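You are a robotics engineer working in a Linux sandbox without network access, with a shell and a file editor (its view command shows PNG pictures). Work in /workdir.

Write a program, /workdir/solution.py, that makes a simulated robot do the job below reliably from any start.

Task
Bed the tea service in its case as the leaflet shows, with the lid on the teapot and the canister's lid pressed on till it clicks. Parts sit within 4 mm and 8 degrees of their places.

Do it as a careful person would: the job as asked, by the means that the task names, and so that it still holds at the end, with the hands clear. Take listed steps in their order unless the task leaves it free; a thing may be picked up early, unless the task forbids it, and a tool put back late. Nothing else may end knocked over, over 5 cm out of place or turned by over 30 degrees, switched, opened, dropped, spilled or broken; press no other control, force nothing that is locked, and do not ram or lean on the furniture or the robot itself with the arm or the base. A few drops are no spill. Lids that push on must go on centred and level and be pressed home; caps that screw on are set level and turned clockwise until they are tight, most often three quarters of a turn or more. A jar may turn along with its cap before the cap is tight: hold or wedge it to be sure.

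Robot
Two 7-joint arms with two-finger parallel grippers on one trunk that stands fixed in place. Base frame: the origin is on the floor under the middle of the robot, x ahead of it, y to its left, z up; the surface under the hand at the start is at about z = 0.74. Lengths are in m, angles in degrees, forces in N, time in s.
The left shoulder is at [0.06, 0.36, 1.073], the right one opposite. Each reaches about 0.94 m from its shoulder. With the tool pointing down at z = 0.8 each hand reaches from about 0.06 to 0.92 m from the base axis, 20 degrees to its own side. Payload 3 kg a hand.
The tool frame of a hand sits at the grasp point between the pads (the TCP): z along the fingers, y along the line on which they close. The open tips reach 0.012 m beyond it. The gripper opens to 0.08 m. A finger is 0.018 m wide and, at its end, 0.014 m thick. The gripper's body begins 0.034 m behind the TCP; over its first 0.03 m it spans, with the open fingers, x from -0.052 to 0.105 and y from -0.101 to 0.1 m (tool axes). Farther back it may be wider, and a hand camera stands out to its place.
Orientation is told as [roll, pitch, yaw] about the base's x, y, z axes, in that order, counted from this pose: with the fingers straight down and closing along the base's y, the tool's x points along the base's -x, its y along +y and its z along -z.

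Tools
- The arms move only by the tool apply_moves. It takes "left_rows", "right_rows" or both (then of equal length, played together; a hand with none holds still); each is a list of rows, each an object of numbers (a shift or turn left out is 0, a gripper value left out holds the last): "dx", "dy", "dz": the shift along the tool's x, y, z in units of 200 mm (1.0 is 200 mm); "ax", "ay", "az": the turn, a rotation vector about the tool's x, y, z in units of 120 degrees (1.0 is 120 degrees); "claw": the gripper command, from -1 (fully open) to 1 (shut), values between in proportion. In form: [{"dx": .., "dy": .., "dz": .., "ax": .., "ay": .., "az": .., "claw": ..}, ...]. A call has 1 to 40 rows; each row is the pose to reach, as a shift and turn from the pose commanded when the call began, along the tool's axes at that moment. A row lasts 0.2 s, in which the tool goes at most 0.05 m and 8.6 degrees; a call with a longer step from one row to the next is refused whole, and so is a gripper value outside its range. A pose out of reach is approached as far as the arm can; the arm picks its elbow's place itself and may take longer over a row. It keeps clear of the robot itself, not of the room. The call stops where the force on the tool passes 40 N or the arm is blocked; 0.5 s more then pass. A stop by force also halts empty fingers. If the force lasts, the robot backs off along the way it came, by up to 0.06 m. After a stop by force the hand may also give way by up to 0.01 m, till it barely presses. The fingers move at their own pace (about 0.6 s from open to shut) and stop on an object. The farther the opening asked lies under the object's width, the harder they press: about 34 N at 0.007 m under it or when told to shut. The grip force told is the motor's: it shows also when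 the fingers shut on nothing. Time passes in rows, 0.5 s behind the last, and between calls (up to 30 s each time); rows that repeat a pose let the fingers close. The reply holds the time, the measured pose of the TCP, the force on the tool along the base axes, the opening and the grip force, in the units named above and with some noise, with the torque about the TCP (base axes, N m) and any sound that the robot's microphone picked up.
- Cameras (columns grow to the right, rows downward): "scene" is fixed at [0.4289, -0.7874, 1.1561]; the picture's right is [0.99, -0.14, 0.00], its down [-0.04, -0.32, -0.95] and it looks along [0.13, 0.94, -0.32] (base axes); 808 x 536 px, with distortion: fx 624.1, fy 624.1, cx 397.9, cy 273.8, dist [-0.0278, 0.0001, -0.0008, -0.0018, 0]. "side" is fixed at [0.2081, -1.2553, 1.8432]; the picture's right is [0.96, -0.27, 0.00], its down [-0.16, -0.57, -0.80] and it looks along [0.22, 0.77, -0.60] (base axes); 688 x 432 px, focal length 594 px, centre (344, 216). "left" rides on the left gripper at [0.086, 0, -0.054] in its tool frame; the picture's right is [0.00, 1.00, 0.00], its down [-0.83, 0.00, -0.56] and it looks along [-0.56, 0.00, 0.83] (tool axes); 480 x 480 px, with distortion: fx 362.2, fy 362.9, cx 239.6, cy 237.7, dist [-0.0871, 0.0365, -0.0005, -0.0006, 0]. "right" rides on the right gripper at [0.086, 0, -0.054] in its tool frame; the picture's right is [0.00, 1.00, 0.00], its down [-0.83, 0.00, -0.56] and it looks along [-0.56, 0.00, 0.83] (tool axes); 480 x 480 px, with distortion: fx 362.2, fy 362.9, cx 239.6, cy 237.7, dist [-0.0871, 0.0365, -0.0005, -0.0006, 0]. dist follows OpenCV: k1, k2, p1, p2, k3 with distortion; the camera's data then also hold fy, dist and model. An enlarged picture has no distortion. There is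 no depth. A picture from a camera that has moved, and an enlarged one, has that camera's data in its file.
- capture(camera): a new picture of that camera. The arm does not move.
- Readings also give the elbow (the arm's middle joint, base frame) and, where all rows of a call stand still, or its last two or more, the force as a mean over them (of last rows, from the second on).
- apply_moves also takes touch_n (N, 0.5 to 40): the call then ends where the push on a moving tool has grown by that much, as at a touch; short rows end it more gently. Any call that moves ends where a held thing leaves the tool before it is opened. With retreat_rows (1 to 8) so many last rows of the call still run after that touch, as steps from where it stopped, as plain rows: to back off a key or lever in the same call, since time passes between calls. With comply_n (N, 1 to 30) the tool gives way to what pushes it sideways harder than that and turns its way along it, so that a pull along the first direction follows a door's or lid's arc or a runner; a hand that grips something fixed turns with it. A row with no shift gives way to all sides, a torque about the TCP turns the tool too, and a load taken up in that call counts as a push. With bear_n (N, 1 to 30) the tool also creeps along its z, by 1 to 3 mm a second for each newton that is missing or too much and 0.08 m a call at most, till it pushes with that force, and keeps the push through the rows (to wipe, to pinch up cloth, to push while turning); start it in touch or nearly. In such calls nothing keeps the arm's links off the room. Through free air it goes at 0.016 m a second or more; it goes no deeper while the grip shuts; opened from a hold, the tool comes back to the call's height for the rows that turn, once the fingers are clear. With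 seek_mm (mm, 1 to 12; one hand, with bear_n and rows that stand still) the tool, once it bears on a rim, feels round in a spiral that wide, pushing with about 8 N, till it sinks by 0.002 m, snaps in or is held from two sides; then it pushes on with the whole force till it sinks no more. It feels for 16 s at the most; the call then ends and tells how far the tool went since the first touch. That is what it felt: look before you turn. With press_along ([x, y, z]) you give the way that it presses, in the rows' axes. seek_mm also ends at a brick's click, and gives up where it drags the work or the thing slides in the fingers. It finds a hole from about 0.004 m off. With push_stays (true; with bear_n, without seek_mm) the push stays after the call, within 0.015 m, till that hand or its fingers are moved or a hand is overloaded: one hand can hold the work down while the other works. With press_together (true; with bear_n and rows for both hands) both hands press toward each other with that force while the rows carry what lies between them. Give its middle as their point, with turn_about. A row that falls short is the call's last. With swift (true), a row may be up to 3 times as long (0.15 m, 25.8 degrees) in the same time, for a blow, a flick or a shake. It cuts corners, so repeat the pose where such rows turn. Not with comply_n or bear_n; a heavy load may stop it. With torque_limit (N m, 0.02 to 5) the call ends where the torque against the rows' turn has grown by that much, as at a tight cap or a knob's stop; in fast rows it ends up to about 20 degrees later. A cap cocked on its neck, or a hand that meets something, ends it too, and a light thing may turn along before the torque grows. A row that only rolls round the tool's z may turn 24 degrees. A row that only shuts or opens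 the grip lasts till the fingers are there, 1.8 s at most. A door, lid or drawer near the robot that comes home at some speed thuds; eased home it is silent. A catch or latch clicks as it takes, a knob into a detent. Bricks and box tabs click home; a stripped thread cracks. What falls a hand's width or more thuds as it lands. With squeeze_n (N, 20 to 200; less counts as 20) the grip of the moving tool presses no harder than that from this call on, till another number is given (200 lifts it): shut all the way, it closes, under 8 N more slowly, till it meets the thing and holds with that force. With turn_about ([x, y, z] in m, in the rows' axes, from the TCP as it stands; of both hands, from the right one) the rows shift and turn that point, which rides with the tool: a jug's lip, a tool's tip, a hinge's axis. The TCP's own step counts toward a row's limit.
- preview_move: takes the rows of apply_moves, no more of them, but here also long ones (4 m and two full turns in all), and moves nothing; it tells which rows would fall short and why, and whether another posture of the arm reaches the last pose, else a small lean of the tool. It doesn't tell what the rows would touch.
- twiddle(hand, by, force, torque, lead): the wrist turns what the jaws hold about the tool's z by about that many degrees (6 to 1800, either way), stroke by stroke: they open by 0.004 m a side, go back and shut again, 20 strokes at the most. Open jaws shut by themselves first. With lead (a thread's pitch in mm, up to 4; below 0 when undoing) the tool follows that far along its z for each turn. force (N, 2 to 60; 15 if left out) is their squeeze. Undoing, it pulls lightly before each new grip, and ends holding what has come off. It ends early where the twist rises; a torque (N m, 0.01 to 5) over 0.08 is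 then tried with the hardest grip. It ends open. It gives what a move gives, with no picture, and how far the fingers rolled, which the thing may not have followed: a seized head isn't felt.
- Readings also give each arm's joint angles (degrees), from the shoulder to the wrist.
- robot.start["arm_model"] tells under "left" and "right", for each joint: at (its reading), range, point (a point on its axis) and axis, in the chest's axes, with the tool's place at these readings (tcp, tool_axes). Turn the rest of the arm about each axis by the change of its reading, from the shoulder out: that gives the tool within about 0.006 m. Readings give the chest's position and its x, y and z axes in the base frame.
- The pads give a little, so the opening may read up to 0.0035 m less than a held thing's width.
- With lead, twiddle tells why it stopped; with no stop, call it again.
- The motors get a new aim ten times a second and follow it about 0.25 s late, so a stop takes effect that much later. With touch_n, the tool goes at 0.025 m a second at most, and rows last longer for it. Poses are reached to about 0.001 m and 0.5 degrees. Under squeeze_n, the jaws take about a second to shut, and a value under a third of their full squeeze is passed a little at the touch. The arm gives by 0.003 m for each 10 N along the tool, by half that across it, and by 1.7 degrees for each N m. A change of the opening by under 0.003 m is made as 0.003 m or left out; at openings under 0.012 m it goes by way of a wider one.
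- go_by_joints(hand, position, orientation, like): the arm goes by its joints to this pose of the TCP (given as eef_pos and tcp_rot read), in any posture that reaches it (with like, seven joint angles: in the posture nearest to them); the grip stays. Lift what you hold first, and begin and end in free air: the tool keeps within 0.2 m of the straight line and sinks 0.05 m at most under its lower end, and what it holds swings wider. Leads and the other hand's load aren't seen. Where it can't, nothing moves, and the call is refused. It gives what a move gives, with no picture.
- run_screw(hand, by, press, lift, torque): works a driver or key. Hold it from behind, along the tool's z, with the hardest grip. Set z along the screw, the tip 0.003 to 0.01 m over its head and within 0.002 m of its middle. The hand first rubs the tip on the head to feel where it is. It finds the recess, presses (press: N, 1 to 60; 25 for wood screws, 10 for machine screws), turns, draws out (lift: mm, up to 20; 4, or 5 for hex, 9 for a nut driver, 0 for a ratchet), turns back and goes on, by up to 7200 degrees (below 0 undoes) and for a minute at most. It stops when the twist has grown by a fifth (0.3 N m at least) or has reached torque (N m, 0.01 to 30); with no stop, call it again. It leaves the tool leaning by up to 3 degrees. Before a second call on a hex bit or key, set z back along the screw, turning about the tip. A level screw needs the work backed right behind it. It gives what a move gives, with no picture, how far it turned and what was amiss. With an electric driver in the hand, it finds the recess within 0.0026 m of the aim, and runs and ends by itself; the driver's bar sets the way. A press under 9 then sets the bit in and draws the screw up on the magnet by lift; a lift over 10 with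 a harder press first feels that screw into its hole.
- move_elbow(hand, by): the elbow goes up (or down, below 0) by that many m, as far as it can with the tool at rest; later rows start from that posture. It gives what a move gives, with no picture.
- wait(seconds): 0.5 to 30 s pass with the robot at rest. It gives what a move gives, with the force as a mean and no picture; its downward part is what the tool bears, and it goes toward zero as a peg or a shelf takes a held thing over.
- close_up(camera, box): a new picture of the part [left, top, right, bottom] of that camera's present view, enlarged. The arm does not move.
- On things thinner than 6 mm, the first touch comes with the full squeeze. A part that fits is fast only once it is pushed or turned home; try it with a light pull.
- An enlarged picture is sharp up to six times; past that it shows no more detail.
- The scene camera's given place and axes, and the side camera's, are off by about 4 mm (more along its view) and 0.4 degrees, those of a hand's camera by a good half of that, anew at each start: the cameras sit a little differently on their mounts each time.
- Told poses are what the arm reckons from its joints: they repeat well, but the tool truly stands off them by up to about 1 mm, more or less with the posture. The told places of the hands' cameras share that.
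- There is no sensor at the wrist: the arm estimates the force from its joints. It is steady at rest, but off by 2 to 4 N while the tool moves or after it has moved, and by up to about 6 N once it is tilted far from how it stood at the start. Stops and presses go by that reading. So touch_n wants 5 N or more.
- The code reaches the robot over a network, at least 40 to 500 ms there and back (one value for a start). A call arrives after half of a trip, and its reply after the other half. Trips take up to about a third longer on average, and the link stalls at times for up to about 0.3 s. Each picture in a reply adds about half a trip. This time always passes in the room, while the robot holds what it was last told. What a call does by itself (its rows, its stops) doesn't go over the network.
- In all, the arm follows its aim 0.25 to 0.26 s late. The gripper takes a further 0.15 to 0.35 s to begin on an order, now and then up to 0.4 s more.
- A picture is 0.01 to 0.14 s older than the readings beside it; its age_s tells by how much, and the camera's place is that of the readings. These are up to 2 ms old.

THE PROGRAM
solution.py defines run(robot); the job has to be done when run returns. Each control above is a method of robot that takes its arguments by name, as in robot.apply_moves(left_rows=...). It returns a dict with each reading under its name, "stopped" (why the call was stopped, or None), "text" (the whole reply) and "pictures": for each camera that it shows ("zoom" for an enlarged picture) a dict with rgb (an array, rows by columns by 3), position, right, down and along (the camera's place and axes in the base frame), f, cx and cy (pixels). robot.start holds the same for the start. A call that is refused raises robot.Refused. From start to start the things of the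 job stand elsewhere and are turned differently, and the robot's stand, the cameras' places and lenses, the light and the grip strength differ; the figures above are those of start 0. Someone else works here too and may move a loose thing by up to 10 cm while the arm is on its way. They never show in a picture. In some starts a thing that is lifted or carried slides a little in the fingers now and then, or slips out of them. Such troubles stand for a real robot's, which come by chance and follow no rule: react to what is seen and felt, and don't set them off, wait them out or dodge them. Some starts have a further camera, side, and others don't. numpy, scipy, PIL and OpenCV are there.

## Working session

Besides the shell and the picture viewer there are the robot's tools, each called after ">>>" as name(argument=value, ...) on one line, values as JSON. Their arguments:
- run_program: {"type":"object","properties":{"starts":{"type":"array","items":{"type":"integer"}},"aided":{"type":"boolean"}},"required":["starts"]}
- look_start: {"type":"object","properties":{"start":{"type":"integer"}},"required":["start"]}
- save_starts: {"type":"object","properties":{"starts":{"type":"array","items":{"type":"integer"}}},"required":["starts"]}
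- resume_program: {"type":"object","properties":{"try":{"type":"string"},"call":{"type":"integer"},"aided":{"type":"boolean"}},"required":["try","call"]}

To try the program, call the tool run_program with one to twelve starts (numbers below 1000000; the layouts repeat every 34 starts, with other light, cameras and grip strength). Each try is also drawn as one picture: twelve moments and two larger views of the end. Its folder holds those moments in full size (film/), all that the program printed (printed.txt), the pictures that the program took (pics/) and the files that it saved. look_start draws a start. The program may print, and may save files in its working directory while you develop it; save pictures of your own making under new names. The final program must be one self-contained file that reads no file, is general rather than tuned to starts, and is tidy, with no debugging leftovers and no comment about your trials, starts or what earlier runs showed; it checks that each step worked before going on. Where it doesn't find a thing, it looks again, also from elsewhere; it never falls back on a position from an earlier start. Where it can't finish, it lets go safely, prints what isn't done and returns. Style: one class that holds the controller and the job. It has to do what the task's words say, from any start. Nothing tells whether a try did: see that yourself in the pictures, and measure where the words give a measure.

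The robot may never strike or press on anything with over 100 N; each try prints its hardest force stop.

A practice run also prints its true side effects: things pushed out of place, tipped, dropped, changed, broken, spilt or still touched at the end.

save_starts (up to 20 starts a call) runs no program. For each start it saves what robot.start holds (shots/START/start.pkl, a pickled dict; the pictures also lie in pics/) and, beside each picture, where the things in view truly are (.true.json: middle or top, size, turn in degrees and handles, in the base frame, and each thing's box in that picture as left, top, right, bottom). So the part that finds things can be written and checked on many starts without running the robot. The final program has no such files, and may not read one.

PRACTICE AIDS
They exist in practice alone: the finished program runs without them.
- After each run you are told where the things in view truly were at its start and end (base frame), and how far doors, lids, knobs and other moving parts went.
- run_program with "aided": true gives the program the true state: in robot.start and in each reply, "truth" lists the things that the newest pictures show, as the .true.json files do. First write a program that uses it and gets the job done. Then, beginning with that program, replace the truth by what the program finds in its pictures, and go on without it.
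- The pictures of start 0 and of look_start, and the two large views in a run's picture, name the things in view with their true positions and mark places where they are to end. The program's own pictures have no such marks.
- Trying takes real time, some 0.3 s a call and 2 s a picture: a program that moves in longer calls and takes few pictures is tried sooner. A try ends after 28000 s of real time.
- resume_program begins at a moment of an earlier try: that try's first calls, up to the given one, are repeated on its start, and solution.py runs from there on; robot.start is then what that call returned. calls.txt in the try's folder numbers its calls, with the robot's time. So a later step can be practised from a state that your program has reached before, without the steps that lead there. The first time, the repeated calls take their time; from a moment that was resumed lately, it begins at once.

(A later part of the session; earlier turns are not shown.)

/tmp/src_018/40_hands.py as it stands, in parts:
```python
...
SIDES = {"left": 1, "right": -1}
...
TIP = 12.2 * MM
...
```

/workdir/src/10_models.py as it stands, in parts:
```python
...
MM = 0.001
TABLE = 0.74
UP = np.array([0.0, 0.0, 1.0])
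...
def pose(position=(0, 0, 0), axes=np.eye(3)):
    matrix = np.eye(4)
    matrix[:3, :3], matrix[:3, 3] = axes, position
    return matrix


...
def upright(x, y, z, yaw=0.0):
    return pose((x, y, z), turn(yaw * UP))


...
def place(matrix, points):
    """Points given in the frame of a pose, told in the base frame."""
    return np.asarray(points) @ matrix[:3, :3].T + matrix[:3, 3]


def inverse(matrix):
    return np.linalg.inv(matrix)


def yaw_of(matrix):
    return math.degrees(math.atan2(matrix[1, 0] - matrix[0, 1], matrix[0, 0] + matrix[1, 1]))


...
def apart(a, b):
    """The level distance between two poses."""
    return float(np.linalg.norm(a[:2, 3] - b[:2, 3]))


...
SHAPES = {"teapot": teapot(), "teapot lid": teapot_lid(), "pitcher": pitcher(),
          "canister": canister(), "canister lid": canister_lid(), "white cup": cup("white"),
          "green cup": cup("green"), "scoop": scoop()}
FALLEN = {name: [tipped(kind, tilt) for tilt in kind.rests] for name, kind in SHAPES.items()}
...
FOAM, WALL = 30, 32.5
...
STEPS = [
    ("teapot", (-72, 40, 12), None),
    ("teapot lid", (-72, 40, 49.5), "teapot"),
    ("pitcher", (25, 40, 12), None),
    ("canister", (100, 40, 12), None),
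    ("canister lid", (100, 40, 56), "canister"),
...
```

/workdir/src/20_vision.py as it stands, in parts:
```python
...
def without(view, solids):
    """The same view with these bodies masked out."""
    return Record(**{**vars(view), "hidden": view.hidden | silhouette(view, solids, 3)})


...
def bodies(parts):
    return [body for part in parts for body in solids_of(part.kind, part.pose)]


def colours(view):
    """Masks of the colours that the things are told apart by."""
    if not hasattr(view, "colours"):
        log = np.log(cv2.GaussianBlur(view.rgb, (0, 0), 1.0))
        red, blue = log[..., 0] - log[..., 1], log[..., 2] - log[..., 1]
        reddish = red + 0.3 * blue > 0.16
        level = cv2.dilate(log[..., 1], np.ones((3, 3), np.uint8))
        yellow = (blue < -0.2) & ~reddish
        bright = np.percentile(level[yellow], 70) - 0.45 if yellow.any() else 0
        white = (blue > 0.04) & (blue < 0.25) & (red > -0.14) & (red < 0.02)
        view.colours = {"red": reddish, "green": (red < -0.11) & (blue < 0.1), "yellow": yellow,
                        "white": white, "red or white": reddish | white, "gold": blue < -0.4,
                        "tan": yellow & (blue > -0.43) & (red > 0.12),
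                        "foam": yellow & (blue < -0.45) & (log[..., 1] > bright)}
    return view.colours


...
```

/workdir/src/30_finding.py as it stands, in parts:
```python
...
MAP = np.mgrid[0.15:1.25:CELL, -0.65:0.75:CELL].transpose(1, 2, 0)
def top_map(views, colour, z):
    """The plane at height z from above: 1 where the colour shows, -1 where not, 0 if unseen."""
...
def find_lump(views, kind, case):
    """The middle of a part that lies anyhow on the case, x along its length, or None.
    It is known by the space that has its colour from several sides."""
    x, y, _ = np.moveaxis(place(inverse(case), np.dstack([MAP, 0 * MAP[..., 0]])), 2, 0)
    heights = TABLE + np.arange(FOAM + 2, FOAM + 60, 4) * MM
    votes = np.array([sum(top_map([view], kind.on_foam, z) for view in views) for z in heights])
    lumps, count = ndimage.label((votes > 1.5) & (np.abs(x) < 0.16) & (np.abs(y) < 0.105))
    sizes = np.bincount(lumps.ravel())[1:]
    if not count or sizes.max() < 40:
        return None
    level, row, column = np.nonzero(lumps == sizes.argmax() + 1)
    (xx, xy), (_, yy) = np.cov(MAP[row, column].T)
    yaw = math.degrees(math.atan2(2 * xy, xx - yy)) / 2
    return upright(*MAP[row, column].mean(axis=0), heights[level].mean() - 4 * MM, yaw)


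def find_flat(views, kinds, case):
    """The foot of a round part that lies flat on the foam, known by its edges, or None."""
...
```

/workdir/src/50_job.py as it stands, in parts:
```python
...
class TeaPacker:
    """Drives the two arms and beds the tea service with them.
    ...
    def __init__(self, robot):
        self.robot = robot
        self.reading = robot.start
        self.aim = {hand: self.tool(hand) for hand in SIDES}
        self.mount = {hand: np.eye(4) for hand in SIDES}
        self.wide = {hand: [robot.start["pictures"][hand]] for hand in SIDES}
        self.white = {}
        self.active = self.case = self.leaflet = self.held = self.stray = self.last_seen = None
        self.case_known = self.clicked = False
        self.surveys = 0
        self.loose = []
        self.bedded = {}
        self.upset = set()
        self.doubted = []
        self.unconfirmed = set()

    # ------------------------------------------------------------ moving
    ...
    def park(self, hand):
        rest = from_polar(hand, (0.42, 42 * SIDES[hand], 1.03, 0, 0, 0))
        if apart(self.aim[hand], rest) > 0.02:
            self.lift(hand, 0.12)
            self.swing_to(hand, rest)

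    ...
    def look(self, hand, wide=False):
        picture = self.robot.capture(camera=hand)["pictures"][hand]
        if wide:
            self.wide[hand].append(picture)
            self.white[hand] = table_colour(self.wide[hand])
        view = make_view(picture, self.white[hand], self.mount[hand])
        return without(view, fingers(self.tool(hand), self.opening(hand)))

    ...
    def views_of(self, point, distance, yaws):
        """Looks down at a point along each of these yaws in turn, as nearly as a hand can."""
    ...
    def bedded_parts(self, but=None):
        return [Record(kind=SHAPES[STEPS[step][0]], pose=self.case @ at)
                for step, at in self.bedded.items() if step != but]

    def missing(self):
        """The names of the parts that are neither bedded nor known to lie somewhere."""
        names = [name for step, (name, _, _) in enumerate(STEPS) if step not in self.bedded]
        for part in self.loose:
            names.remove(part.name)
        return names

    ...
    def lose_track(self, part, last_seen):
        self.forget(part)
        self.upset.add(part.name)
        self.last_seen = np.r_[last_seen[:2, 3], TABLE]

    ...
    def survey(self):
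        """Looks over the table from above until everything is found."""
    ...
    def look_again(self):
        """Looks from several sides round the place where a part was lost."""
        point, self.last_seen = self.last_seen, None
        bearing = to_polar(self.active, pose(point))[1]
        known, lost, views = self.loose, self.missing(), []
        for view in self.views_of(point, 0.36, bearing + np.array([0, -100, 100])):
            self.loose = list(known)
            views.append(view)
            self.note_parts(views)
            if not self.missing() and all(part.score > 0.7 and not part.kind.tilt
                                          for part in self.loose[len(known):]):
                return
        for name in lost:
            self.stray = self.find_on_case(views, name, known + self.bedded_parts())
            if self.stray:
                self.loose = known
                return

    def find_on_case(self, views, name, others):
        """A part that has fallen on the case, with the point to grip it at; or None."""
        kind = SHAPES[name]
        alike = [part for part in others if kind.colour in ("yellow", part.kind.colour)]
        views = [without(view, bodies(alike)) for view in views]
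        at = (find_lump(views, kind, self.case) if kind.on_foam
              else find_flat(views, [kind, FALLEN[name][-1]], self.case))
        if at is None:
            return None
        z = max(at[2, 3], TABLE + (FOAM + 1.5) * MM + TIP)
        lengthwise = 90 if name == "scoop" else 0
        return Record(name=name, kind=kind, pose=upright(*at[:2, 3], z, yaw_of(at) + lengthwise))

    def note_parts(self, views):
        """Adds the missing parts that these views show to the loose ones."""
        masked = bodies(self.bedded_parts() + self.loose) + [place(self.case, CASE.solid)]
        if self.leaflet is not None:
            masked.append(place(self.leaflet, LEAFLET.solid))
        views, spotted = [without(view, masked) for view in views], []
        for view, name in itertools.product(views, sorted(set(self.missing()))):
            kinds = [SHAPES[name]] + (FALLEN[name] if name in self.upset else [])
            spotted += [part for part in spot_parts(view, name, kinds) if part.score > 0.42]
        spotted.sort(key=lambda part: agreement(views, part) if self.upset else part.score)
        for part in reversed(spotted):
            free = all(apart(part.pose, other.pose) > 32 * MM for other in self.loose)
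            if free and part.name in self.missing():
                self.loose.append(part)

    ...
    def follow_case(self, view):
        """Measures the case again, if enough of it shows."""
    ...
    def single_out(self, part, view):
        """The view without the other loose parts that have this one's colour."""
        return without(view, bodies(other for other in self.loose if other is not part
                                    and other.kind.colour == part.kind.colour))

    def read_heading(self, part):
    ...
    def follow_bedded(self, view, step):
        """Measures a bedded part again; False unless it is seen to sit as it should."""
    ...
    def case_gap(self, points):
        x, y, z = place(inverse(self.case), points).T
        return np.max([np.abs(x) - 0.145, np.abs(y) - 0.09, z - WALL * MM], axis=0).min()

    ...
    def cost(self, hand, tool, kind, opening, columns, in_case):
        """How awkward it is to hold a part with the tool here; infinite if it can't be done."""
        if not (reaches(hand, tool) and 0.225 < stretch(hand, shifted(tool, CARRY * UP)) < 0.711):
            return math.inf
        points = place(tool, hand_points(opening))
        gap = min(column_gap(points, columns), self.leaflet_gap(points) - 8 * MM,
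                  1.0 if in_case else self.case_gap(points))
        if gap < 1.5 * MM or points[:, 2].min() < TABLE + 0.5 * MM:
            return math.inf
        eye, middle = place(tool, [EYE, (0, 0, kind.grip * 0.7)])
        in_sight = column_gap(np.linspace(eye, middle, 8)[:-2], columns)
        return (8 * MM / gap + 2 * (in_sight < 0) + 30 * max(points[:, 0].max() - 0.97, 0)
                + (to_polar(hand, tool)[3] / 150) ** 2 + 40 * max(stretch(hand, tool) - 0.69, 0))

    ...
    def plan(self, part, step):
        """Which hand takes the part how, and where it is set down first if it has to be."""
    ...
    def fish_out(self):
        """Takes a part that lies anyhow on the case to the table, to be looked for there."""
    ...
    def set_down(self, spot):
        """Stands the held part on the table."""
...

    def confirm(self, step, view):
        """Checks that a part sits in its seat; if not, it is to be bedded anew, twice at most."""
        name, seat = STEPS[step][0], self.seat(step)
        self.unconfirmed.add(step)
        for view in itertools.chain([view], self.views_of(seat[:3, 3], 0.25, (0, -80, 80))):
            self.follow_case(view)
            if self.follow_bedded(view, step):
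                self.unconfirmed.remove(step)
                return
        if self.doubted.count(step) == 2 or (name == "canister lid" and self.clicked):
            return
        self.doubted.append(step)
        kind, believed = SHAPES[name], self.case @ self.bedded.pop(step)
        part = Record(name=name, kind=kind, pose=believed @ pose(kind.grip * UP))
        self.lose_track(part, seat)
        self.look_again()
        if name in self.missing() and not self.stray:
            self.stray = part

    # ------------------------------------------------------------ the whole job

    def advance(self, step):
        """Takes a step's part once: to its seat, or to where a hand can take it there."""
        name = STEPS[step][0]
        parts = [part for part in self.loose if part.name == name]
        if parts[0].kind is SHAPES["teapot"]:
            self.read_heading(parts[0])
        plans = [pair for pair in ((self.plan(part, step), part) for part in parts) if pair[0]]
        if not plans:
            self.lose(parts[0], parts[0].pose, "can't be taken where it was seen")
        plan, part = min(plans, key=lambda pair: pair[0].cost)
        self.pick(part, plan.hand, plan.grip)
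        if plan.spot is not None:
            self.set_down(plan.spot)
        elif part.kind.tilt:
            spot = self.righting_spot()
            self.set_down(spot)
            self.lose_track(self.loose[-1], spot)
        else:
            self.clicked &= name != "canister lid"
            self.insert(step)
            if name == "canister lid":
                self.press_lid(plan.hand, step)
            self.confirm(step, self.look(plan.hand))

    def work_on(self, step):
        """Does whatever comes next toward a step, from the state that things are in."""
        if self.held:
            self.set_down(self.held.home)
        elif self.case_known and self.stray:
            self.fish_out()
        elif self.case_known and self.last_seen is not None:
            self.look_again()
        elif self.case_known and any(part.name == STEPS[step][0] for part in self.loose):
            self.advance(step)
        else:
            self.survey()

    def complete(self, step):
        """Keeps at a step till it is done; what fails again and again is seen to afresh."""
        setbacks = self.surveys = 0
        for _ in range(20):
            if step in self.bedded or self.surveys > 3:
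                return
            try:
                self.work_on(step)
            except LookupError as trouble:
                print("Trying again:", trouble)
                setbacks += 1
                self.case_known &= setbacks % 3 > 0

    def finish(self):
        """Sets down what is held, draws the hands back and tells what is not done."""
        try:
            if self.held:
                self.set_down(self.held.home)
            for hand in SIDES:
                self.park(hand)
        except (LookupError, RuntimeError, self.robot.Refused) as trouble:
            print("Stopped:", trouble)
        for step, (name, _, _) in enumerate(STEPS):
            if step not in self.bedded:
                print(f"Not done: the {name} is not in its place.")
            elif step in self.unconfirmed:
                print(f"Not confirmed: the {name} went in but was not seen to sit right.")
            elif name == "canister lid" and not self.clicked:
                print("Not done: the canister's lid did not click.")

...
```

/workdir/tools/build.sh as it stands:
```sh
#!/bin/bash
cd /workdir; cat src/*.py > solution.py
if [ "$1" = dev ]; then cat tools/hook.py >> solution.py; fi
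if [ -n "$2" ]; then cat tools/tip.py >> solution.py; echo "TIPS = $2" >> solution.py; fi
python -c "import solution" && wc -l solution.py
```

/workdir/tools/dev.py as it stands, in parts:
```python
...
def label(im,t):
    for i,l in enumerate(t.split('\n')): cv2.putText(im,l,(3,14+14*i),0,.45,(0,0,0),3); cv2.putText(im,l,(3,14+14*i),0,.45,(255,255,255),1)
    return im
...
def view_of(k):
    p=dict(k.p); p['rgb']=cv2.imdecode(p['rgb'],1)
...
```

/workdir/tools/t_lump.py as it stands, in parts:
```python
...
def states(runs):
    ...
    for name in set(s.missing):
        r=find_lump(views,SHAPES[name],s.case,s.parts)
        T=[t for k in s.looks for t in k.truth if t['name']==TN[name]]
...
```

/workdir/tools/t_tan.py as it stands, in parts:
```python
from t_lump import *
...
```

View /workdir/view/m.png

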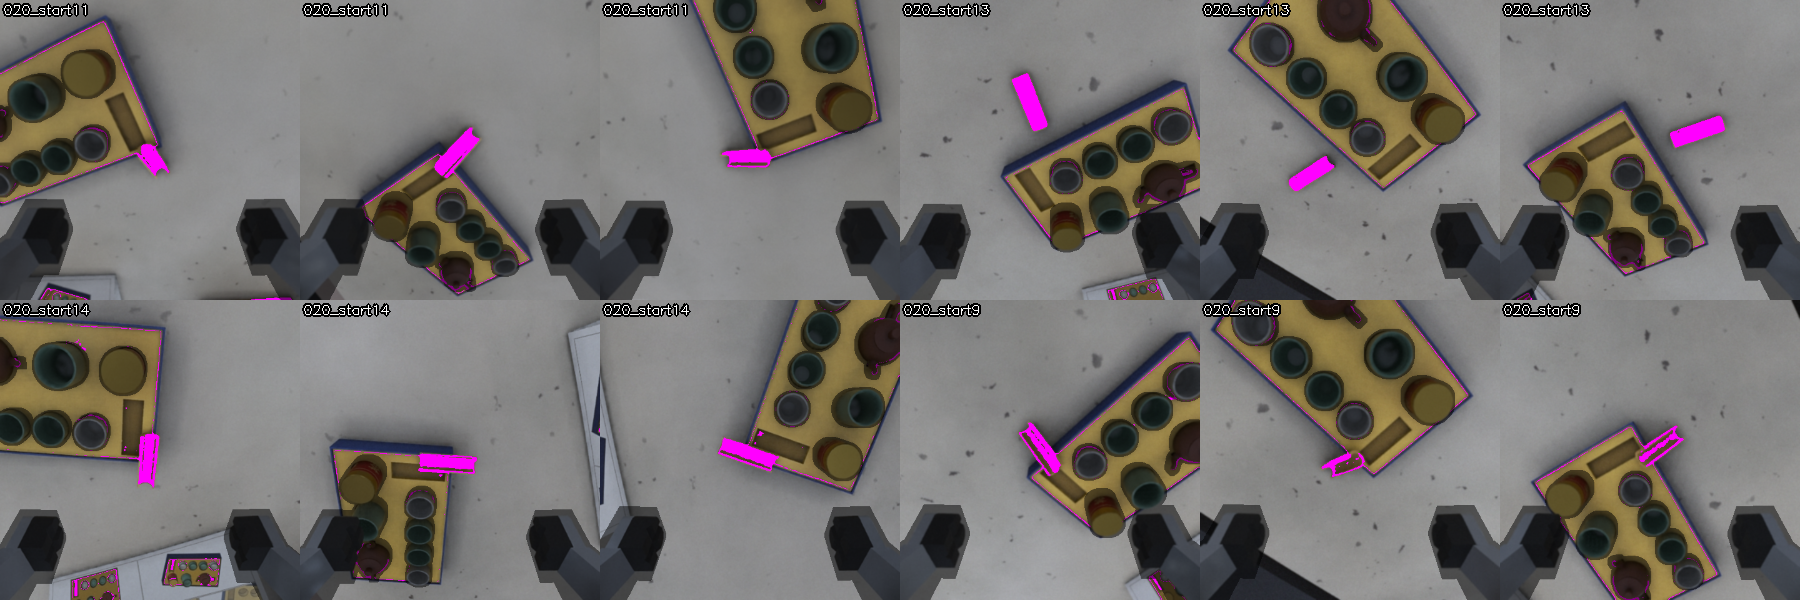

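```bash
cd /workdir && python - <<'EOF'
def sub(path, old, new):
    s=open(path).read(); assert s.count(old)==1, (path, old, s.count(old)); open(path,'w').write(s.replace(old,new))
F='src/30_finding.py'; J='src/50_job.py'; M='src/10_models.py'
sub('src/20_vision.py','''"tan": yellow & (blue > -0.43) & (red > 0.12),''','''"tan": (blue < -0.15) & (blue > -0.43) & (red > 0.12),''')
sub(F,'''(np.abs(x) < 0.16) & (np.abs(y) < 0.105))''','''(np.abs(x) < 0.175) & (np.abs(y) < 0.12))''')
s=open(J).read(); a=s.index('        for name in lost:'); b=s.index('    def note_parts')
s=s[:a]+'''        for name in lost:
            self.stray = self.find_on_case(views, name, known)
            if self.stray:
                self.loose = known
                return

    def find_on_case(self, views, name, known):
        """A part that has fallen on the case or leans on it, with the point to grip it at."""
        kind = SHAPES[name]
        alike = [part for part in known + self.bedded_parts()
                 if kind.colour in ("yellow", part.kind.colour)]
        views = [without(view, bodies(alike)) for view in views]
        at = (find_lump(views, kind, self.case) if kind.on_foam
              else find_flat(views, [kind, FALLEN[name][-1]], self.case))
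        for part in self.loose[len(known):]:
            if at is None and part.name == name and self.case_gap(part.pose[:3, 3:].T) < 20 * MM:
                at = part.pose
        if at is None:
            return None
        z = max(at[2, 3], TABLE + (FOAM + 1.5) * MM + TIP)
        lengthwise = 90 if name == "scoop" else 0
        return Record(name=name, kind=kind, pose=upright(*at[:2, 3], z, yaw_of(at) + lengthwise))

'''+s[b:]
open(J,'w').write(s)
sub(J,'''        """The view without the other loose parts that have this one's colour."""
        return without(view, bodies(other for other in self.loose if other is not part
                                    and other.kind.colour == part.kind.colour))
''','''        """The view without the other loose parts that stand before this one or have its colour."""
        return without(view, bodies(other for other in self.loose if other is not part and (
            other.kind.colour == part.kind.colour
            or apart(other.pose, view.camera) < apart(part.pose, view.camera))))
''')
sub(J,'''2 * (in_sight < 0)''','''2 * (in_sight < 10 * MM)''')
sub(J,'''    def finish(self):''','''    def inspect(self):
        """Checks once more that the bedded parts sit; a part under its lid is told by the lid."""
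        for view in self.views_of(place(self.case, FOAM * MM * UP), 0.3, [0]):
            for step in sorted(self.bedded):
                if not any(host and other == step + 1 for other in self.bedded
                           for host in STEPS[other][2:]):
                    self.confirm(step, view)

    def finish(self):''')
EOF
grep -n "def run" -A12 src/50_job.py | head -14; cd tools; OMP_NUM_THREADS=1 python t_tan.py
```

```text
714:    def run(self):
715-        try:
716-            for step, (_, _, host) in enumerate(STEPS):
717-                if not host or step - 1 in self.bedded:
718-                    self.complete(step)
719-        except (RuntimeError, self.robot.Refused) as trouble:
720-            print("Stopped:", trouble)
721-        self.finish()
722-
723-
724:def run(robot):
725-    TeaPacker(robot).run()
020_start11 105 [0.662, 0.346, 0.77] 35 112.0 (array([-14.,  -7.,   9.]), 103)
020_start13 82 [0.43, 0.104, 0.748] 180 -99.0 None
020_start14 99 [0.696, 0.247, 0.781] 0 70.0 (array([-6.,  3.,  1.]), 70)
020_start9 102 [0.482, 0.007, 0.77] 35 -90.0 None
```

```bash
cd /workdir/tools && cat > t_tan2.py <<'EOF'
from t_lump import *
for s in states([20]):
    if s.missing!=['scoop'] or len(s.looks)<3: continue
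    views=[without(view_of(k),bodies(s.parts)) for k in s.looks]
    heights = TABLE + np.arange(FOAM + 2, FOAM + 60, 4) * MM
    votes = np.array([sum(top_map([view], 'tan', z) for view in views) for z in heights])
    x, y, _ = np.moveaxis(place(inverse(s.case), np.dstack([MAP, 0 * MAP[..., 0]])), 2, 0)
    near=(np.abs(x) < 0.175) & (np.abs(y) < 0.12)
    for thr in (1.5,.5):
        l,c=ndimage.label((votes>thr)&near); print(s.d,thr,sorted(np.bincount(l.ravel())[1:])[-3:])
    if s.d.endswith('9'):
        for v in views:
            log=np.log(cv2.GaussianBlur(v.rgb,(0,0),1.)); m=cv2.morphologyEx(np.uint8(colours(v)['tan']&(v.hidden==0)),cv2.MORPH_CLOSE,np.ones((9,9),np.uint8)); m=cv2.erode(m,np.ones((5,5),np.uint8))>0
            print(np.percentile((log[...,0]-log[...,1])[m],[5,50,95]).round(2),np.percentile((log[...,2]-log[...,1])[m],[5,50,95]).round(2))
EOF
OMP_NUM_THREADS=1 python t_tan2.py
```

```text
020_start11 1.5 [np.int64(10), np.int64(15), np.int64(280)]
020_start11 0.5 [np.int64(3), np.int64(3), np.int64(664)]
020_start13 1.5 [np.int64(1), np.int64(1), np.int64(1)]
020_start13 0.5 [np.int64(4), np.int64(4), np.int64(9)]
020_start14 1.5 [np.int64(4), np.int64(11), np.int64(578)]
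020_start14 0.5 [np.int64(2), np.int64(3), np.int64(1143)]
020_start9 1.5 [np.int64(4), np.int64(6), np.int64(33)]
020_start9 0.5 [np.int64(14), np.int64(18), np.int64(292)]
[0.17 0.21 0.26] [-0.56 -0.4  -0.35]
[0.17 0.19 0.22] [-0.45 -0.38 -0.33]
[0.18 0.22 0.24] [-0.51 -0.43 -0.36]
```

```bash
cd /workdir && python - <<'EOF'
def sub(path, old, new):
    s=open(path).read(); assert s.count(old)==1, (path, old, s.count(old)); open(path,'w').write(s.replace(old,new))
sub('src/20_vision.py','''"tan": (blue < -0.15) & (blue > -0.43) & (red > 0.12),''','''"tan": (blue < -0.15) & (red + 0.3 * blue > 0.04),''')
EOF
cd tools; OMP_NUM_THREADS=1 python t_tan.py; OMP_NUM_THREADS=1 python t_tan2.py | grep " 1.5"
```

```text
020_start11 105 [0.662, 0.346, 0.77] 35 112.0 (array([-24., -14.,  10.]), 123)
020_start13 82 [0.43, 0.104, 0.748] 180 -99.0 None
020_start14 99 [0.696, 0.247, 0.781] 0 70.0 (array([-7.,  2.,  4.]), 76)
020_start9 102 [0.482, 0.007, 0.77] 35 -90.0 (array([18., -1., 14.]), 72)
020_start11 1.5 [np.int64(1), np.int64(9), np.int64(664)]
020_start13 1.5 [np.int64(5), np.int64(13), np.int64(34)]
020_start14 1.5 [np.int64(23), np.int64(34), np.int64(1092)]
020_start9 1.5 [np.int64(11), np.int64(16), np.int64(650)]
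```

```bash
cd /workdir && sed -i 's/(red + 0.3 \* blue > 0.04)/(red + 0.3 * blue > 0.05)/' src/20_vision.py && sed -i 's/sizes.max() < 40/sizes.max() < 70/' src/30_finding.py && cd tools && python - <<'EOF'
s=open('t_lump.py').read()
s=s.replace("r=find_lump(views,SHAPES[name],s.case,s.parts)","""kind=SHAPES[name]
        if not kind.on_foam: continue
        r=find_lump([without(v,bodies(p for p in s.parts if kind.colour in('yellow',p.kind.colour))) for v in views],kind,s.case)""")
open('t_lump.py','w').write(s)
EOF
OMP_NUM_THREADS=1 python t_lump.py 19 20 | grep -v "none $"
```

```text
019_start1 15 teapot (array([-1.,  3., 11.]), 0.774, 0, -4)
019_start1 70 green cup (array([-5., -4., 16.]), 0.773, 20, '')
019_start1 84 white cup (array([-0., -1.,  8.]), 0.788, 0, '')
019_start2 20 teapot lid (array([ 0., -3.,  1.]), 0.781, 0, '')
019_start2 68 green cup (array([-0., -1., 15.]), 0.77, 0, '')
019_start2 86 white cup (array([4., 4., 7.]), 0.776, 44, '')
019_start2 90 white cup none MISSED [0.587, 0.333, 0.77]0
019_start3 14 teapot (array([-0., -1., -1.]), 0.792, 0, -2)
019_start3 40 teapot lid (array([-1., -2., -0.]), 0.781, 0, '')
019_start3 72 white cup (array([-0.,  1.,  8.]), 0.788, 0, '')
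019_start4 14 teapot (array([0., 1., 7.]), 0.78, 28, 0)
019_start4 41 pitcher (array([-1.,  1.,  1.]), 0.798, 0, '')
019_start5 36 pitcher (array([-1., -1.,  5.]), 0.784, 54, '')
019_start5 93 white cup (array([-3.,  7.,  8.]), 0.776, 45, '')
019_start5 97 white cup none MISSED [0.547, -0.003, 0.77]0
019_start6 36 canister (array([-1., -2., -3.]), 0.796, 0, '')
019_start6 39 canister (array([-1., -2., -3.]), 0.796, 0, '')
019_start6 90 canister none MISSED [0.519, -0.016, 0.796]0
019_start6 95 canister none MISSED [0.519, -0.016, 0.796]0
019_start6 102 canister none MISSED [0.519, -0.016, 0.796]0
019_start6 113 canister FALSE
019_start6 123 green cup FALSE
019_start6 158 green cup none MISSED [0.691, 0.076, 0.77]0
019_start6 169 green cup (array([1., 0., 8.]), 0.788, 0, '')
020_start11 105 scoop (array([-15.,  -6.,  11.]), 0.77, 35, -83)
020_start14 99 scoop (array([-4.,  3.,  4.]), 0.781, 0, -88)
020_start9 85 white cup none MISSED [0.546, 0.154, 0.77]0
020_start9 102 scoop (array([14.,  1., 14.]), 0.77, 35, 80)
```

```bash
cd /workdir && python - <<'EOF'
def sub(path, old, new):
    s=open(path).read(); assert s.count(old)==1, (path, old, s.count(old)); open(path,'w').write(s.replace(old,new))
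J='src/50_job.py'
s=open(J).read(); a=s.index('    def confirm('); b=s.index('    # ------------------------------------------------------------ the whole job')
s=s[:a]+'''    def confirm(self, step):
        """Checks that a part sits in its seat; if not, it is to be bedded anew, twice at most."""
        name, seat = STEPS[step][0], self.seat(step)
        views = self.views_of(seat[:3, 3], 0.25, (0, -80, 80))
        for view in itertools.chain([self.look(self.active)], views):
            self.follow_case(view)
            if self.follow_bedded(view, step):
                self.checked[step] = True
                return
        if self.doubted.count(step) == 2 or (name == "canister lid" and self.clicked):
            self.checked[step] = False
            return
        self.doubted.append(step)
        kind, believed = SHAPES[name], self.case @ self.bedded.pop(step)
        part = Record(name=name, kind=kind, pose=believed @ pose(kind.grip * UP))
        self.lose_track(part, seat)
        self.look_again()
        if name in self.missing() and not self.stray:
            self.stray = part

'''+s[b:]
a=s.index('    def work_on(')
s=s[:a]+'''    def work_on(self, step):
        """Does whatever comes next toward a step, from the state that things are in."""
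        if self.held:
            self.set_down(self.held.home)
        elif not self.case_known:
            self.survey()
        elif self.stray:
            self.fish_out()
        elif self.last_seen is not None:
            self.look_again()
        elif step in self.bedded:
            self.confirm(step)
        elif any(part.name == STEPS[step][0] for part in self.loose):
            self.advance(step)
        else:
            self.survey()

    def complete(self, step):
        """Keeps at a step till it is done; what fails again and again is seen to afresh."""
        setbacks = self.surveys = 0
        for _ in range(30):
            if step in self.checked or self.surveys > 3:
                return
            try:
                self.work_on(step)
            except LookupError as trouble:
                print("Trying again:", trouble)
                setbacks += 1
                self.case_known &= setbacks % 3 > 0

    def complete_all(self):
        for step, (_, _, host) in enumerate(STEPS):
            if not host or step - 1 in self.bedded:
                self.complete(step)

    def finish(self):
        """Sets down what is held, draws the hands back and tells what is not done."""
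        try:
            if self.held:
                self.set_down(self.held.home)
            for hand in SIDES:
                self.park(hand)
        except (LookupError, RuntimeError, self.robot.Refused) as trouble:
            print("Stopped:", trouble)
        for step, (name, _, _) in enumerate(STEPS):
            if step not in self.bedded:
                print(f"Not done: the {name} is not in its place.")
            elif not self.checked.get(step):
                print(f"Not confirmed: the {name} went in but was not seen to sit right.")
            elif name == "canister lid" and not self.clicked:
                print("Not done: the canister's lid did not click.")

    def run(self):
        """Goes through the steps, and then once more to see that all still sit. A part that has
        its lid on is told by the lid."""
        try:
            self.complete_all()
            self.checked = {step: sits for step, sits in self.checked.items()
                            if step + 1 in self.bedded and STEPS[step + 1][2]}
            self.complete_all()
        except (RuntimeError, self.robot.Refused) as trouble:
            print("Stopped:", trouble)
        self.finish()


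def run(robot):
    TeaPacker(robot).run()
'''
open(J,'w').write(s)
sub(J,'''            self.confirm(step, self.look(plan.hand))
''','')
sub(J,'''        self.unconfirmed = set()
''','''        self.checked = {}
''')
EOF
tools/build.sh dev
```

```text
1678 solution.py
```

>>> run_program(starts=[15,16,17,18,19,20,21,22,26,27,28,29], aided=true)

```text
start 15: the program ran to its end; ended at 324 s after 193 calls; force stops 0; side effects: none; picture: runs/021_start15/film.png
truly, at the start (base frame, m): tea service case middle [0.614, 0.003, 0.756], turned -91.0 degrees; clay teapot middle [0.428, 0.268, 0.762], turned 96.0 degrees; clay teapot lid middle [0.565, -0.207, 0.751], turned 129.0 degrees; celadon pitcher middle [0.8, -0.313, 0.768], turned -178.0 degrees; tasting cup middle [0.906, 0.239, 0.758], turned 54.0 degrees; tasting cup middle [0.777, -0.398, 0.758], turned -56.0 degrees; tasting cup middle [0.683, -0.315, 0.758], turned -165.0 degrees; tasting cup middle [0.402, -0.018, 0.758], turned 76.0 degrees; sealed tea canister middle [0.771, -0.07, 0.766], turned 127.0 degrees; bamboo scoop middle [0.726, 0.209, 0.748], turned -14.0 degrees; tea canister lid middle [0.561, 0.258, 0.746], turned 55.0 degrees
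truly, at the end (base frame, m): tea service case middle [0.614, 0.002, 0.756], turned -91.0 degrees; clay teapot middle [0.655, 0.076, 0.774], turned -92.0 degrees; clay teapot lid middle [0.655, 0.074, 0.8], turned 128.0 degrees; celadon pitcher middle [0.654, -0.023, 0.78], turned -149.0 degrees; tasting cup middle [1.004, 0.236, 0.758], turned 52.0 degrees; tasting cup middle [0.57, 0.056, 0.77], turned -27.0 degrees; tasting cup middle [0.569, 0.001, 0.77], turned -105.0 degrees; tasting cup middle [0.571, 0.111, 0.77], turned 120.0 degrees; sealed tea canister middle [0.651, -0.097, 0.778], turned -159.0 degrees; bamboo scoop middle [0.726, 0.209, 0.748], turned -14.0 degrees; tea canister lid middle [0.651, -0.097, 0.803], turned 55.0 degrees; leaflet middle [0.941, -0.039, 0.873], turned -93.0 degrees; parts carton middle [1.02, 0.47, 0.8], turned -87.0 degrees
Trying again: the white cup is not where it was
Trying again: the white cup can't be taken where it was seen
ValueError: operands could not be broadcast together with shapes (15,) (275,350)

start 16: the program ran to its end; ended at 494 s after 277 calls; force stops 0; side effects: none; picture: runs/021_start16/film.png
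truly, at the start (base frame, m): tea service case middle [0.557, -0.041, 0.756], turned 35.0 degrees; clay teapot middle [0.848, 0.289, 0.762], turned -175.0 degrees; clay teapot lid middle [0.782, 0.165, 0.751], turned 70.0 degrees; celadon pitcher middle [0.679, -0.303, 0.768], turned -56.0 degrees; tasting cup middle [0.65, 0.441, 0.758], turned 160.0 degrees; tasting cup middle [0.507, -0.307, 0.758], turned -151.0 degrees; tasting cup middle [0.755, -0.283, 0.758], turned -102.0 degrees; tasting cup middle [0.839, 0.035, 0.758], turned -142.0 degrees; sealed tea canister middle [0.786, -0.046, 0.766], turned 106.0 degrees; bamboo scoop middle [0.832, -0.176, 0.748], turned -65.0 degrees; tea canister lid middle [0.885, 0.176, 0.746], turned 98.0 degrees
truly, at the end (base frame, m): tea service case middle [0.558, -0.04, 0.756], turned 35.0 degrees; clay teapot middle [0.476, -0.05, 0.774], turned 35.0 degrees; clay teapot lid middle [0.476, -0.05, 0.8], turned -16.0 degrees; celadon pitcher middle [0.555, 0.006, 0.78], turned -19.0 degrees; tasting cup middle [0.497, -0.139, 0.77], turned 91.0 degrees; tasting cup middle [0.586, -0.076, 0.77], turned -131.0 degrees; tasting cup middle [0.541, -0.108, 0.77], turned -92.0 degrees; tasting cup middle [0.631, -0.044, 0.77], turned -137.0 degrees; sealed tea canister middle [0.616, 0.051, 0.778], turned 141.0 degrees; bamboo scoop middle [0.673, -0.008, 0.771], turned 36.0 degrees; tea canister lid middle [0.616, 0.051, 0.803], turned 149.0 degrees

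start 17: the program ran to its end; ended at 431 s after 271 calls; force stops 0; side effects: none; picture: runs/021_start17/film.png
truly, at the start (base frame, m): tea service case middle [0.644, 0.087, 0.756], turned -102.0 degrees; clay teapot middle [0.464, 0.33, 0.762], turned -160.0 degrees; clay teapot lid middle [0.573, -0.2, 0.751], turned -144.0 degrees; celadon pitcher middle [0.814, 0.037, 0.768], turned 8.0 degrees; tasting cup middle [0.792, 0.376, 0.758], turned -79.0 degrees; tasting cup middle [0.792, -0.119, 0.758], turned -14.0 degrees; tasting cup middle [0.535, -0.13, 0.758], turned 11.0 degrees; tasting cup middle [0.69, 0.488, 0.758], turned 39.0 degrees; sealed tea canister middle [0.678, -0.183, 0.766], turned 142.0 degrees; bamboo scoop middle [0.852, 0.222, 0.748], turned -50.0 degrees; tea canister lid middle [0.871, 0.325, 0.746], turned -124.0 degrees
truly, at the end (base frame, m): tea service case middle [0.645, 0.086, 0.756], turned -102.0 degrees; clay teapot middle [0.698, 0.149, 0.774], turned -106.0 degrees; clay teapot lid middle [0.698, 0.147, 0.8], turned -126.0 degrees; celadon pitcher middle [0.679, 0.053, 0.78], turned 101.0 degrees; tasting cup middle [0.59, 0.039, 0.77], turned -76.0 degrees; tasting cup middle [0.601, 0.093, 0.77], turned 19.0 degrees; tasting cup middle [0.612, 0.147, 0.77], turned 10.0 degrees; tasting cup middle [0.624, 0.201, 0.77], turned 27.0 degrees; sealed tea canister middle [0.664, -0.02, 0.778], turned 159.0 degrees; bamboo scoop middle [0.582, -0.015, 0.771], turned 78.0 degrees; tea canister lid middle [0.664, -0.02, 0.803], turned -61.0 degrees

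start 18: the program ran to its end; ended at 474 s after 257 calls; force stops 0; side effects: none; picture: runs/021_start18/film.png
truly, at the start (base frame, m): tea service case middle [0.478, 0.015, 0.756], turned 84.0 degrees; clay teapot middle [0.571, 0.236, 0.762], turned -170.0 degrees; clay teapot lid middle [0.682, -0.15, 0.751], turned -82.0 degrees; celadon pitcher middle [0.541, -0.208, 0.768], turned -178.0 degrees; tasting cup middle [0.674, 0.269, 0.758], turned 6.0 degrees; tasting cup middle [0.392, -0.265, 0.758], turned 25.0 degrees; tasting cup middle [0.729, -0.084, 0.758], turned -65.0 degrees; tasting cup middle [0.595, 0.337, 0.758], turned -175.0 degrees; sealed tea canister middle [0.657, -0.299, 0.766], turned -106.0 degrees; bamboo scoop middle [0.754, 0.219, 0.748], turned -139.0 degrees; tea canister lid middle [0.789, 0.055, 0.746], turned 155.0 degrees
truly, at the end (base frame, m): tea service case middle [0.478, 0.016, 0.756], turned 84.0 degrees; clay teapot middle [0.432, -0.052, 0.774], turned 85.0 degrees; clay teapot lid middle [0.431, -0.051, 0.8], turned -43.0 degrees; celadon pitcher middle [0.442, 0.045, 0.78], turned -169.0 degrees; tasting cup middle [0.529, 0.068, 0.77], turned -109.0 degrees; tasting cup middle [0.517, -0.041, 0.77], turned 49.0 degrees; tasting cup middle [0.523, 0.014, 0.77], turned -10.0 degrees; tasting cup middle [0.512, -0.096, 0.77], turned 164.0 degrees; sealed tea canister middle [0.45, 0.12, 0.778], turned -51.0 degrees; bamboo scoop middle [0.53, 0.124, 0.771], turned 84.0 degrees; tea canister lid middle [0.45, 0.12, 0.803], turned 134.0 degrees
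Trying again: the white cup slipped out of the fingers
Trying again: the white cup slipped out of the fingers

start 19: the program ran to its end; ended at 372 s after 245 calls; force stops 0; side effects: none; picture: runs/021_start19/film.png
truly, at the start (base frame, m): tea service case middle [0.445, 0.08, 0.756], turned -95.0 degrees; clay teapot middle [0.627, 0.346, 0.762], turned -80.0 degrees; clay teapot lid middle [0.6, 0.024, 0.751], turned -110.0 degrees; celadon pitcher middle [0.803, -0.334, 0.768], turned 46.0 degrees; tasting cup middle [0.623, 0.097, 0.758], turned -174.0 degrees; tasting cup middle [0.67, -0.106, 0.758], turned 177.0 degrees; tasting cup middle [0.567, -0.342, 0.758], turned 156.0 degrees; tasting cup middle [0.724, 0.392, 0.758], turned -94.0 degrees; sealed tea canister middle [0.787, -0.009, 0.766], turned 109.0 degrees; bamboo scoop middle [0.517, -0.178, 0.748], turned 100.0 degrees; tea canister lid middle [0.723, 0.183, 0.746], turned -149.0 degrees; leaflet middle [0.944, -0.057, 0.873], turned -88.0 degrees
truly, at the end (base frame, m): tea service case middle [0.445, 0.079, 0.756], turned -95.0 degrees; clay teapot middle [0.49, 0.149, 0.774], turned -94.0 degrees; clay teapot lid middle [0.491, 0.148, 0.8], turned -114.0 degrees; celadon pitcher middle [0.483, 0.051, 0.78], turned 71.0 degrees; tasting cup middle [0.395, 0.026, 0.77], turned 148.0 degrees; tasting cup middle [0.401, 0.081, 0.77], turned -130.0 degrees; tasting cup middle [0.405, 0.136, 0.77], turned 167.0 degrees; tasting cup middle [0.409, 0.191, 0.77], turned -99.0 degrees; sealed tea canister middle [0.477, -0.023, 0.778], turned 134.0 degrees; bamboo scoop middle [0.396, -0.028, 0.771], turned 85.0 degrees; tea canister lid middle [0.477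, -0.023, 0.803], turned 116.0 degrees

start 20: the program ran to its end; ended at 652 s after 327 calls; force stops 0; side effects: none; picture: runs/021_start20/film.png
truly, at the start (base frame, m): tea service case middle [0.437, 0.017, 0.756], turned -42.0 degrees; clay teapot middle [0.499, 0.274, 0.762], turned 61.0 degrees; clay teapot lid middle [0.808, -0.293, 0.751], turned 6.0 degrees; celadon pitcher middle [0.763, -0.376, 0.768], turned -127.0 degrees; tasting cup middle [0.754, 0.101, 0.758], turned 46.0 degrees; tasting cup middle [0.682, -0.144, 0.758], turned -70.0 degrees; tasting cup middle [0.649, -0.249, 0.758], turned 10.0 degrees; tasting cup middle [0.704, 0.017, 0.758], turned -51.0 degrees; sealed tea canister middle [0.522, -0.358, 0.766], turned 65.0 degrees; bamboo scoop middle [0.768, -0.143, 0.748], turned -64.0 degrees; tea canister lid middle [0.695, 0.289, 0.746], turned 122.0 degrees
truly, at the end (base frame, m): tea service case middle [0.437, 0.016, 0.756], turned -42.0 degrees; clay teapot middle [0.41, 0.095, 0.774], turned -39.0 degrees; clay teapot lid middle [0.411, 0.094, 0.8], turned 163.0 degrees; celadon pitcher middle [0.483, 0.029, 0.78], turned -64.0 degrees; tasting cup middle [0.449, -0.055, 0.77], turned 9.0 degrees; tasting cup middle [0.409, -0.019, 0.77], turned 68.0 degrees; tasting cup middle [0.368, 0.018, 0.77], turned 58.0 degrees; tasting cup middle [0.327, 0.056, 0.77], turned -64.0 degrees; sealed tea canister middle [0.538, -0.021, 0.778], turned 143.0 degrees; bamboo scoop middle [0.493, -0.088, 0.771], turned -42.0 degrees; tea canister lid middle [0.538, -0.021, 0.803], turned 108.0 degrees
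Trying again: the scoop does not go in
564 Trying fish_out teapot lid #90 [411.6, 95.4, 814.7] y32.5 t0.4 off ([-0.0, 0.0, 15.0], 0, 38.0)

start 21: the program ran to its end; ended at 418 s after 260 calls; force stops 0; side effects: none; picture: runs/021_start21/film.png
truly, at the start (base frame, m): tea service case middle [0.606, 0.015, 0.756], turned -8.0 degrees; clay teapot middle [0.747, 0.496, 0.762], turned 135.0 degrees; clay teapot lid middle [0.783, -0.204, 0.751], turned -158.0 degrees; celadon pitcher middle [0.614, -0.227, 0.768], turned 63.0 degrees; tasting cup middle [0.558, 0.17, 0.758], turned 42.0 degrees; tasting cup middle [0.615, -0.144, 0.758], turned 85.0 degrees; tasting cup middle [0.831, -0.097, 0.758], turned -80.0 degrees; tasting cup middle [0.712, 0.352, 0.758], turned -149.0 degrees; sealed tea canister middle [0.693, -0.336, 0.766], turned 29.0 degrees; bamboo scoop middle [0.852, -0.005, 0.748], turned 106.0 degrees; tea canister lid middle [0.656, 0.209, 0.746], turned -113.0 degrees
truly, at the end (base frame, m): tea service case middle [0.607, 0.015, 0.756], turned -8.0 degrees; clay teapot middle [0.542, 0.065, 0.774], turned -8.0 degrees; clay teapot lid middle [0.542, 0.066, 0.8], turned -61.0 degrees; celadon pitcher middle [0.638, 0.051, 0.78], turned 10.0 degrees; tasting cup middle [0.658, -0.038, 0.77], turned -27.0 degrees; tasting cup middle [0.548, -0.022, 0.77], turned 152.0 degrees; tasting cup middle [0.603, -0.031, 0.77], turned -103.0 degrees; tasting cup middle [0.494, -0.013, 0.77], turned 173.0 degrees; sealed tea canister middle [0.713, 0.04, 0.778], turned -10.0 degrees; bamboo scoop middle [0.712, -0.042, 0.771], turned -9.0 degrees; tea canister lid middle [0.713, 0.04, 0.803], turned -31.0 degrees

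start 22: the program ran to its end; ended at 388 s after 230 calls; force stops 0; side effects: none; picture: runs/021_start22/film.png
truly, at the start (base frame, m): tea service case middle [0.467, 0.135, 0.756], turned 109.0 degrees; clay teapot middle [0.609, 0.368, 0.762], turned -25.0 degrees; clay teapot lid middle [0.616, -0.319, 0.751], turned -117.0 degrees; celadon pitcher middle [0.767, -0.075, 0.768], turned -93.0 degrees; tasting cup middle [0.513, 0.459, 0.758], turned -25.0 degrees; tasting cup middle [0.681, -0.123, 0.758], turned -153.0 degrees; tasting cup middle [0.587, -0.137, 0.758], turned 5.0 degrees; tasting cup middle [0.637, 0.488, 0.758], turned -96.0 degrees; sealed tea canister middle [0.733, 0.003, 0.766], turned 66.0 degrees; bamboo scoop middle [0.738, 0.178, 0.748], turned -154.0 degrees; tea canister lid middle [0.798, 0.352, 0.746], turned 95.0 degrees
truly, at the end (base frame, m): tea service case middle [0.467, 0.136, 0.756], turned 109.0 degrees; clay teapot middle [0.453, 0.054, 0.774], turned 109.0 degrees; clay teapot lid middle [0.453, 0.056, 0.8], turned -65.0 degrees; celadon pitcher middle [0.421, 0.147, 0.78], turned -89.0 degrees; tasting cup middle [0.491, 0.204, 0.77], turned -36.0 degrees; tasting cup middle [0.509, 0.152, 0.77], turned -164.0 degrees; tasting cup middle [0.527, 0.1, 0.77], turned 24.0 degrees; tasting cup middle [0.545, 0.048, 0.77], turned -107.0 degrees; sealed tea canister middle [0.397, 0.216, 0.778], turned 70.0 degrees; bamboo scoop middle [0.469, 0.254, 0.771], turned 109.0 degrees; tea canister lid middle [0.397, 0.216, 0.803], turned 70.0 degrees

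start 26: the program ran to its end; ended at 467 s after 258 calls; force stops 0; side effects: none; picture: runs/021_start26/film.png
truly, at the start (base frame, m): tea service case middle [0.591, -0.003, 0.756], turned -82.0 degrees; clay teapot middle [0.776, 0.402, 0.762], turned 173.0 degrees; clay teapot lid middle [0.726, -0.323, 0.751], turned 130.0 degrees; celadon pitcher middle [0.622, -0.347, 0.768], turned -116.0 degrees; tasting cup middle [0.55, 0.244, 0.758], turned -76.0 degrees; tasting cup middle [0.597, -0.259, 0.758], turned 80.0 degrees; tasting cup middle [0.851, -0.24, 0.758], turned -86.0 degrees; tasting cup middle [0.779, 0.1, 0.758], turned -150.0 degrees; sealed tea canister middle [0.699, -0.235, 0.766], turned -143.0 degrees; bamboo scoop middle [0.804, -0.029, 0.748], turned 65.0 degrees; tea canister lid middle [0.654, 0.222, 0.746], turned 44.0 degrees
truly, at the end (base frame, m): tea service case middle [0.591, -0.003, 0.756], turned -82.0 degrees; clay teapot middle [0.621, 0.075, 0.774], turned -81.0 degrees; clay teapot lid middle [0.621, 0.075, 0.8], turned 171.0 degrees; celadon pitcher middle [0.635, -0.023, 0.78], turned -108.0 degrees; tasting cup middle [0.532, 0.098, 0.77], turned -52.0 degrees; tasting cup middle [0.539, 0.043, 0.77], turned 87.0 degrees; tasting cup middle [0.548, -0.012, 0.77], turned -108.0 degrees; tasting cup middle [0.555, -0.066, 0.77], turned 143.0 degrees; sealed tea canister middle [0.644, -0.098, 0.778], turned -106.0 degrees; bamboo scoop middle [0.567, -0.12, 0.771], turned -82.0 degrees; tea canister lid middle [0.644, -0.098, 0.803], turned 22.0 degrees

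start 27: the program ran to its end; ended at 550 s after 296 calls; force stops 0; side effects: none; picture: runs/021_start27/film.png
truly, at the start (base frame, m): tea service case middle [0.411, 0.055, 0.756], turned 178.0 degrees; clay teapot middle [0.485, 0.388, 0.762], turned 174.0 degrees; clay teapot lid middle [0.699, 0.179, 0.751], turned -92.0 degrees; celadon pitcher middle [0.595, -0.202, 0.768], turned -17.0 degrees; tasting cup middle [0.488, 0.234, 0.758], turned -19.0 degrees; tasting cup middle [0.494, -0.31, 0.758], turned 4.0 degrees; tasting cup middle [0.321, -0.14, 0.758], turned -74.0 degrees; tasting cup middle [0.76, 0.079, 0.758], turned 140.0 degrees; sealed tea canister middle [0.61, -0.085, 0.766], turned -174.0 degrees; bamboo scoop middle [0.718, -0.082, 0.748], turned -54.0 degrees; tea canister lid middle [0.644, 0.381, 0.746], turned 10.0 degrees
truly, at the end (base frame, m): tea service case middle [0.411, 0.055, 0.756], turned 178.0 degrees; clay teapot middle [0.483, 0.013, 0.774], turned 179.0 degrees; clay teapot lid middle [0.484, 0.012, 0.8], turned 39.0 degrees; celadon pitcher middle [0.385, 0.016, 0.78], turned -157.0 degrees; tasting cup middle [0.356, 0.102, 0.77], turned 39.0 degrees; tasting cup middle [0.411, 0.101, 0.77], turned -43.0 degrees; tasting cup middle [0.466, 0.099, 0.77], turned 15.0 degrees; tasting cup middle [0.521, 0.095, 0.77], turned 112.0 degrees; sealed tea canister middle [0.309, 0.019, 0.778], turned 92.0 degrees; bamboo scoop middle [0.301, 0.101, 0.771], turned -2.0 degrees; tea canister lid middle [0.309, 0.019, 0.803], turned -98.0 degrees
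Trying again: the pitcher slipped out of the fingers
485 Trying fish_out teapot lid #86 [482.8, 11.3, 814.9] y27.5 t0.6 off ([-0.0, -1.0, 15.0], 0, -69.0)

start 28: the program ran to its end; ended at 507 s after 305 calls; force stops 0; side effects: none; picture: runs/021_start28/film.png
truly, at the start (base frame, m): tea service case middle [0.651, 0.016, 0.756], turned -88.0 degrees; clay teapot middle [0.833, 0.074, 0.762], turned -132.0 degrees; clay teapot lid middle [0.709, -0.318, 0.751], turned 75.0 degrees; celadon pitcher middle [0.715, -0.23, 0.768], turned 171.0 degrees; tasting cup middle [0.6, 0.308, 0.758], turned 52.0 degrees; tasting cup middle [0.425, -0.261, 0.758], turned 77.0 degrees; tasting cup middle [0.681, -0.392, 0.758], turned -129.0 degrees; tasting cup middle [0.725, 0.213, 0.758], turned -31.0 degrees; sealed tea canister middle [0.473, 0.042, 0.766], turned -83.0 degrees; bamboo scoop middle [0.465, -0.057, 0.748], turned -12.0 degrees; tea canister lid middle [0.816, 0.255, 0.746], turned -63.0 degrees
truly, at the end (base frame, m): tea service case middle [0.652, 0.015, 0.756], turned -88.0 degrees; clay teapot middle [0.689, 0.09, 0.774], turned -88.0 degrees; clay teapot lid middle [0.69, 0.089, 0.8], turned 107.0 degrees; celadon pitcher middle [0.693, -0.008, 0.78], turned 173.0 degrees; tasting cup middle [0.603, 0.121, 0.77], turned 63.0 degrees; tasting cup middle [0.604, 0.066, 0.77], turned 94.0 degrees; tasting cup middle [0.607, 0.012, 0.77], turned 42.0 degrees; tasting cup middle [0.608, -0.043, 0.77], turned 15.0 degrees; sealed tea canister middle [0.695, -0.083, 0.778], turned -80.0 degrees; bamboo scoop middle [0.614, -0.098, 0.771], turned -88.0 degrees; tea canister lid middle [0.695, -0.083, 0.803], turned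 -120.0 degrees
Trying again: the green cup slipped out of the fingers
Trying again: the green cup slipped out of the fingers

start 29: the program ran to its end; ended at 452 s after 270 calls; force stops 0; side effects: none; picture: runs/021_start29/film.png
truly, at the start (base frame, m): tea service case middle [0.69, 0.069, 0.756], turned -90.0 degrees; clay teapot middle [0.558, 0.305, 0.762], turned -159.0 degrees; clay teapot lid middle [0.821, -0.053, 0.751], turned 179.0 degrees; celadon pitcher middle [0.446, -0.019, 0.768], turned 10.0 degrees; tasting cup middle [0.699, 0.402, 0.758], turned -7.0 degrees; tasting cup middle [0.534, -0.242, 0.758], turned -48.0 degrees; tasting cup middle [0.676, -0.301, 0.758], turned 131.0 degrees; tasting cup middle [0.852, 0.084, 0.758], turned -152.0 degrees; sealed tea canister middle [0.655, -0.127, 0.766], turned 83.0 degrees; bamboo scoop middle [0.524, 0.152, 0.748], turned 65.0 degrees; tea canister lid middle [0.84, 0.336, 0.746], turned 70.0 degrees
truly, at the end (base frame, m): tea service case middle [0.69, 0.068, 0.756], turned -90.0 degrees; clay teapot middle [0.73, 0.141, 0.774], turned -89.0 degrees; clay teapot lid middle [0.73, 0.139, 0.8], turned 45.0 degrees; celadon pitcher middle [0.73, 0.042, 0.78], turned 25.0 degrees; tasting cup middle [0.645, 0.176, 0.77], turned 8.0 degrees; tasting cup middle [0.645, 0.066, 0.77], turned -3.0 degrees; tasting cup middle [0.646, 0.121, 0.77], turned 176.0 degrees; tasting cup middle [0.645, 0.011, 0.77], turned -152.0 degrees; sealed tea canister middle [0.73, -0.033, 0.778], turned 83.0 degrees; bamboo scoop middle [0.65, -0.044, 0.771], turned 90.0 degrees; tea canister lid middle [0.73, -0.033, 0.803], turned 55.0 degrees
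Trying again: the teapot lid is not where it was
```

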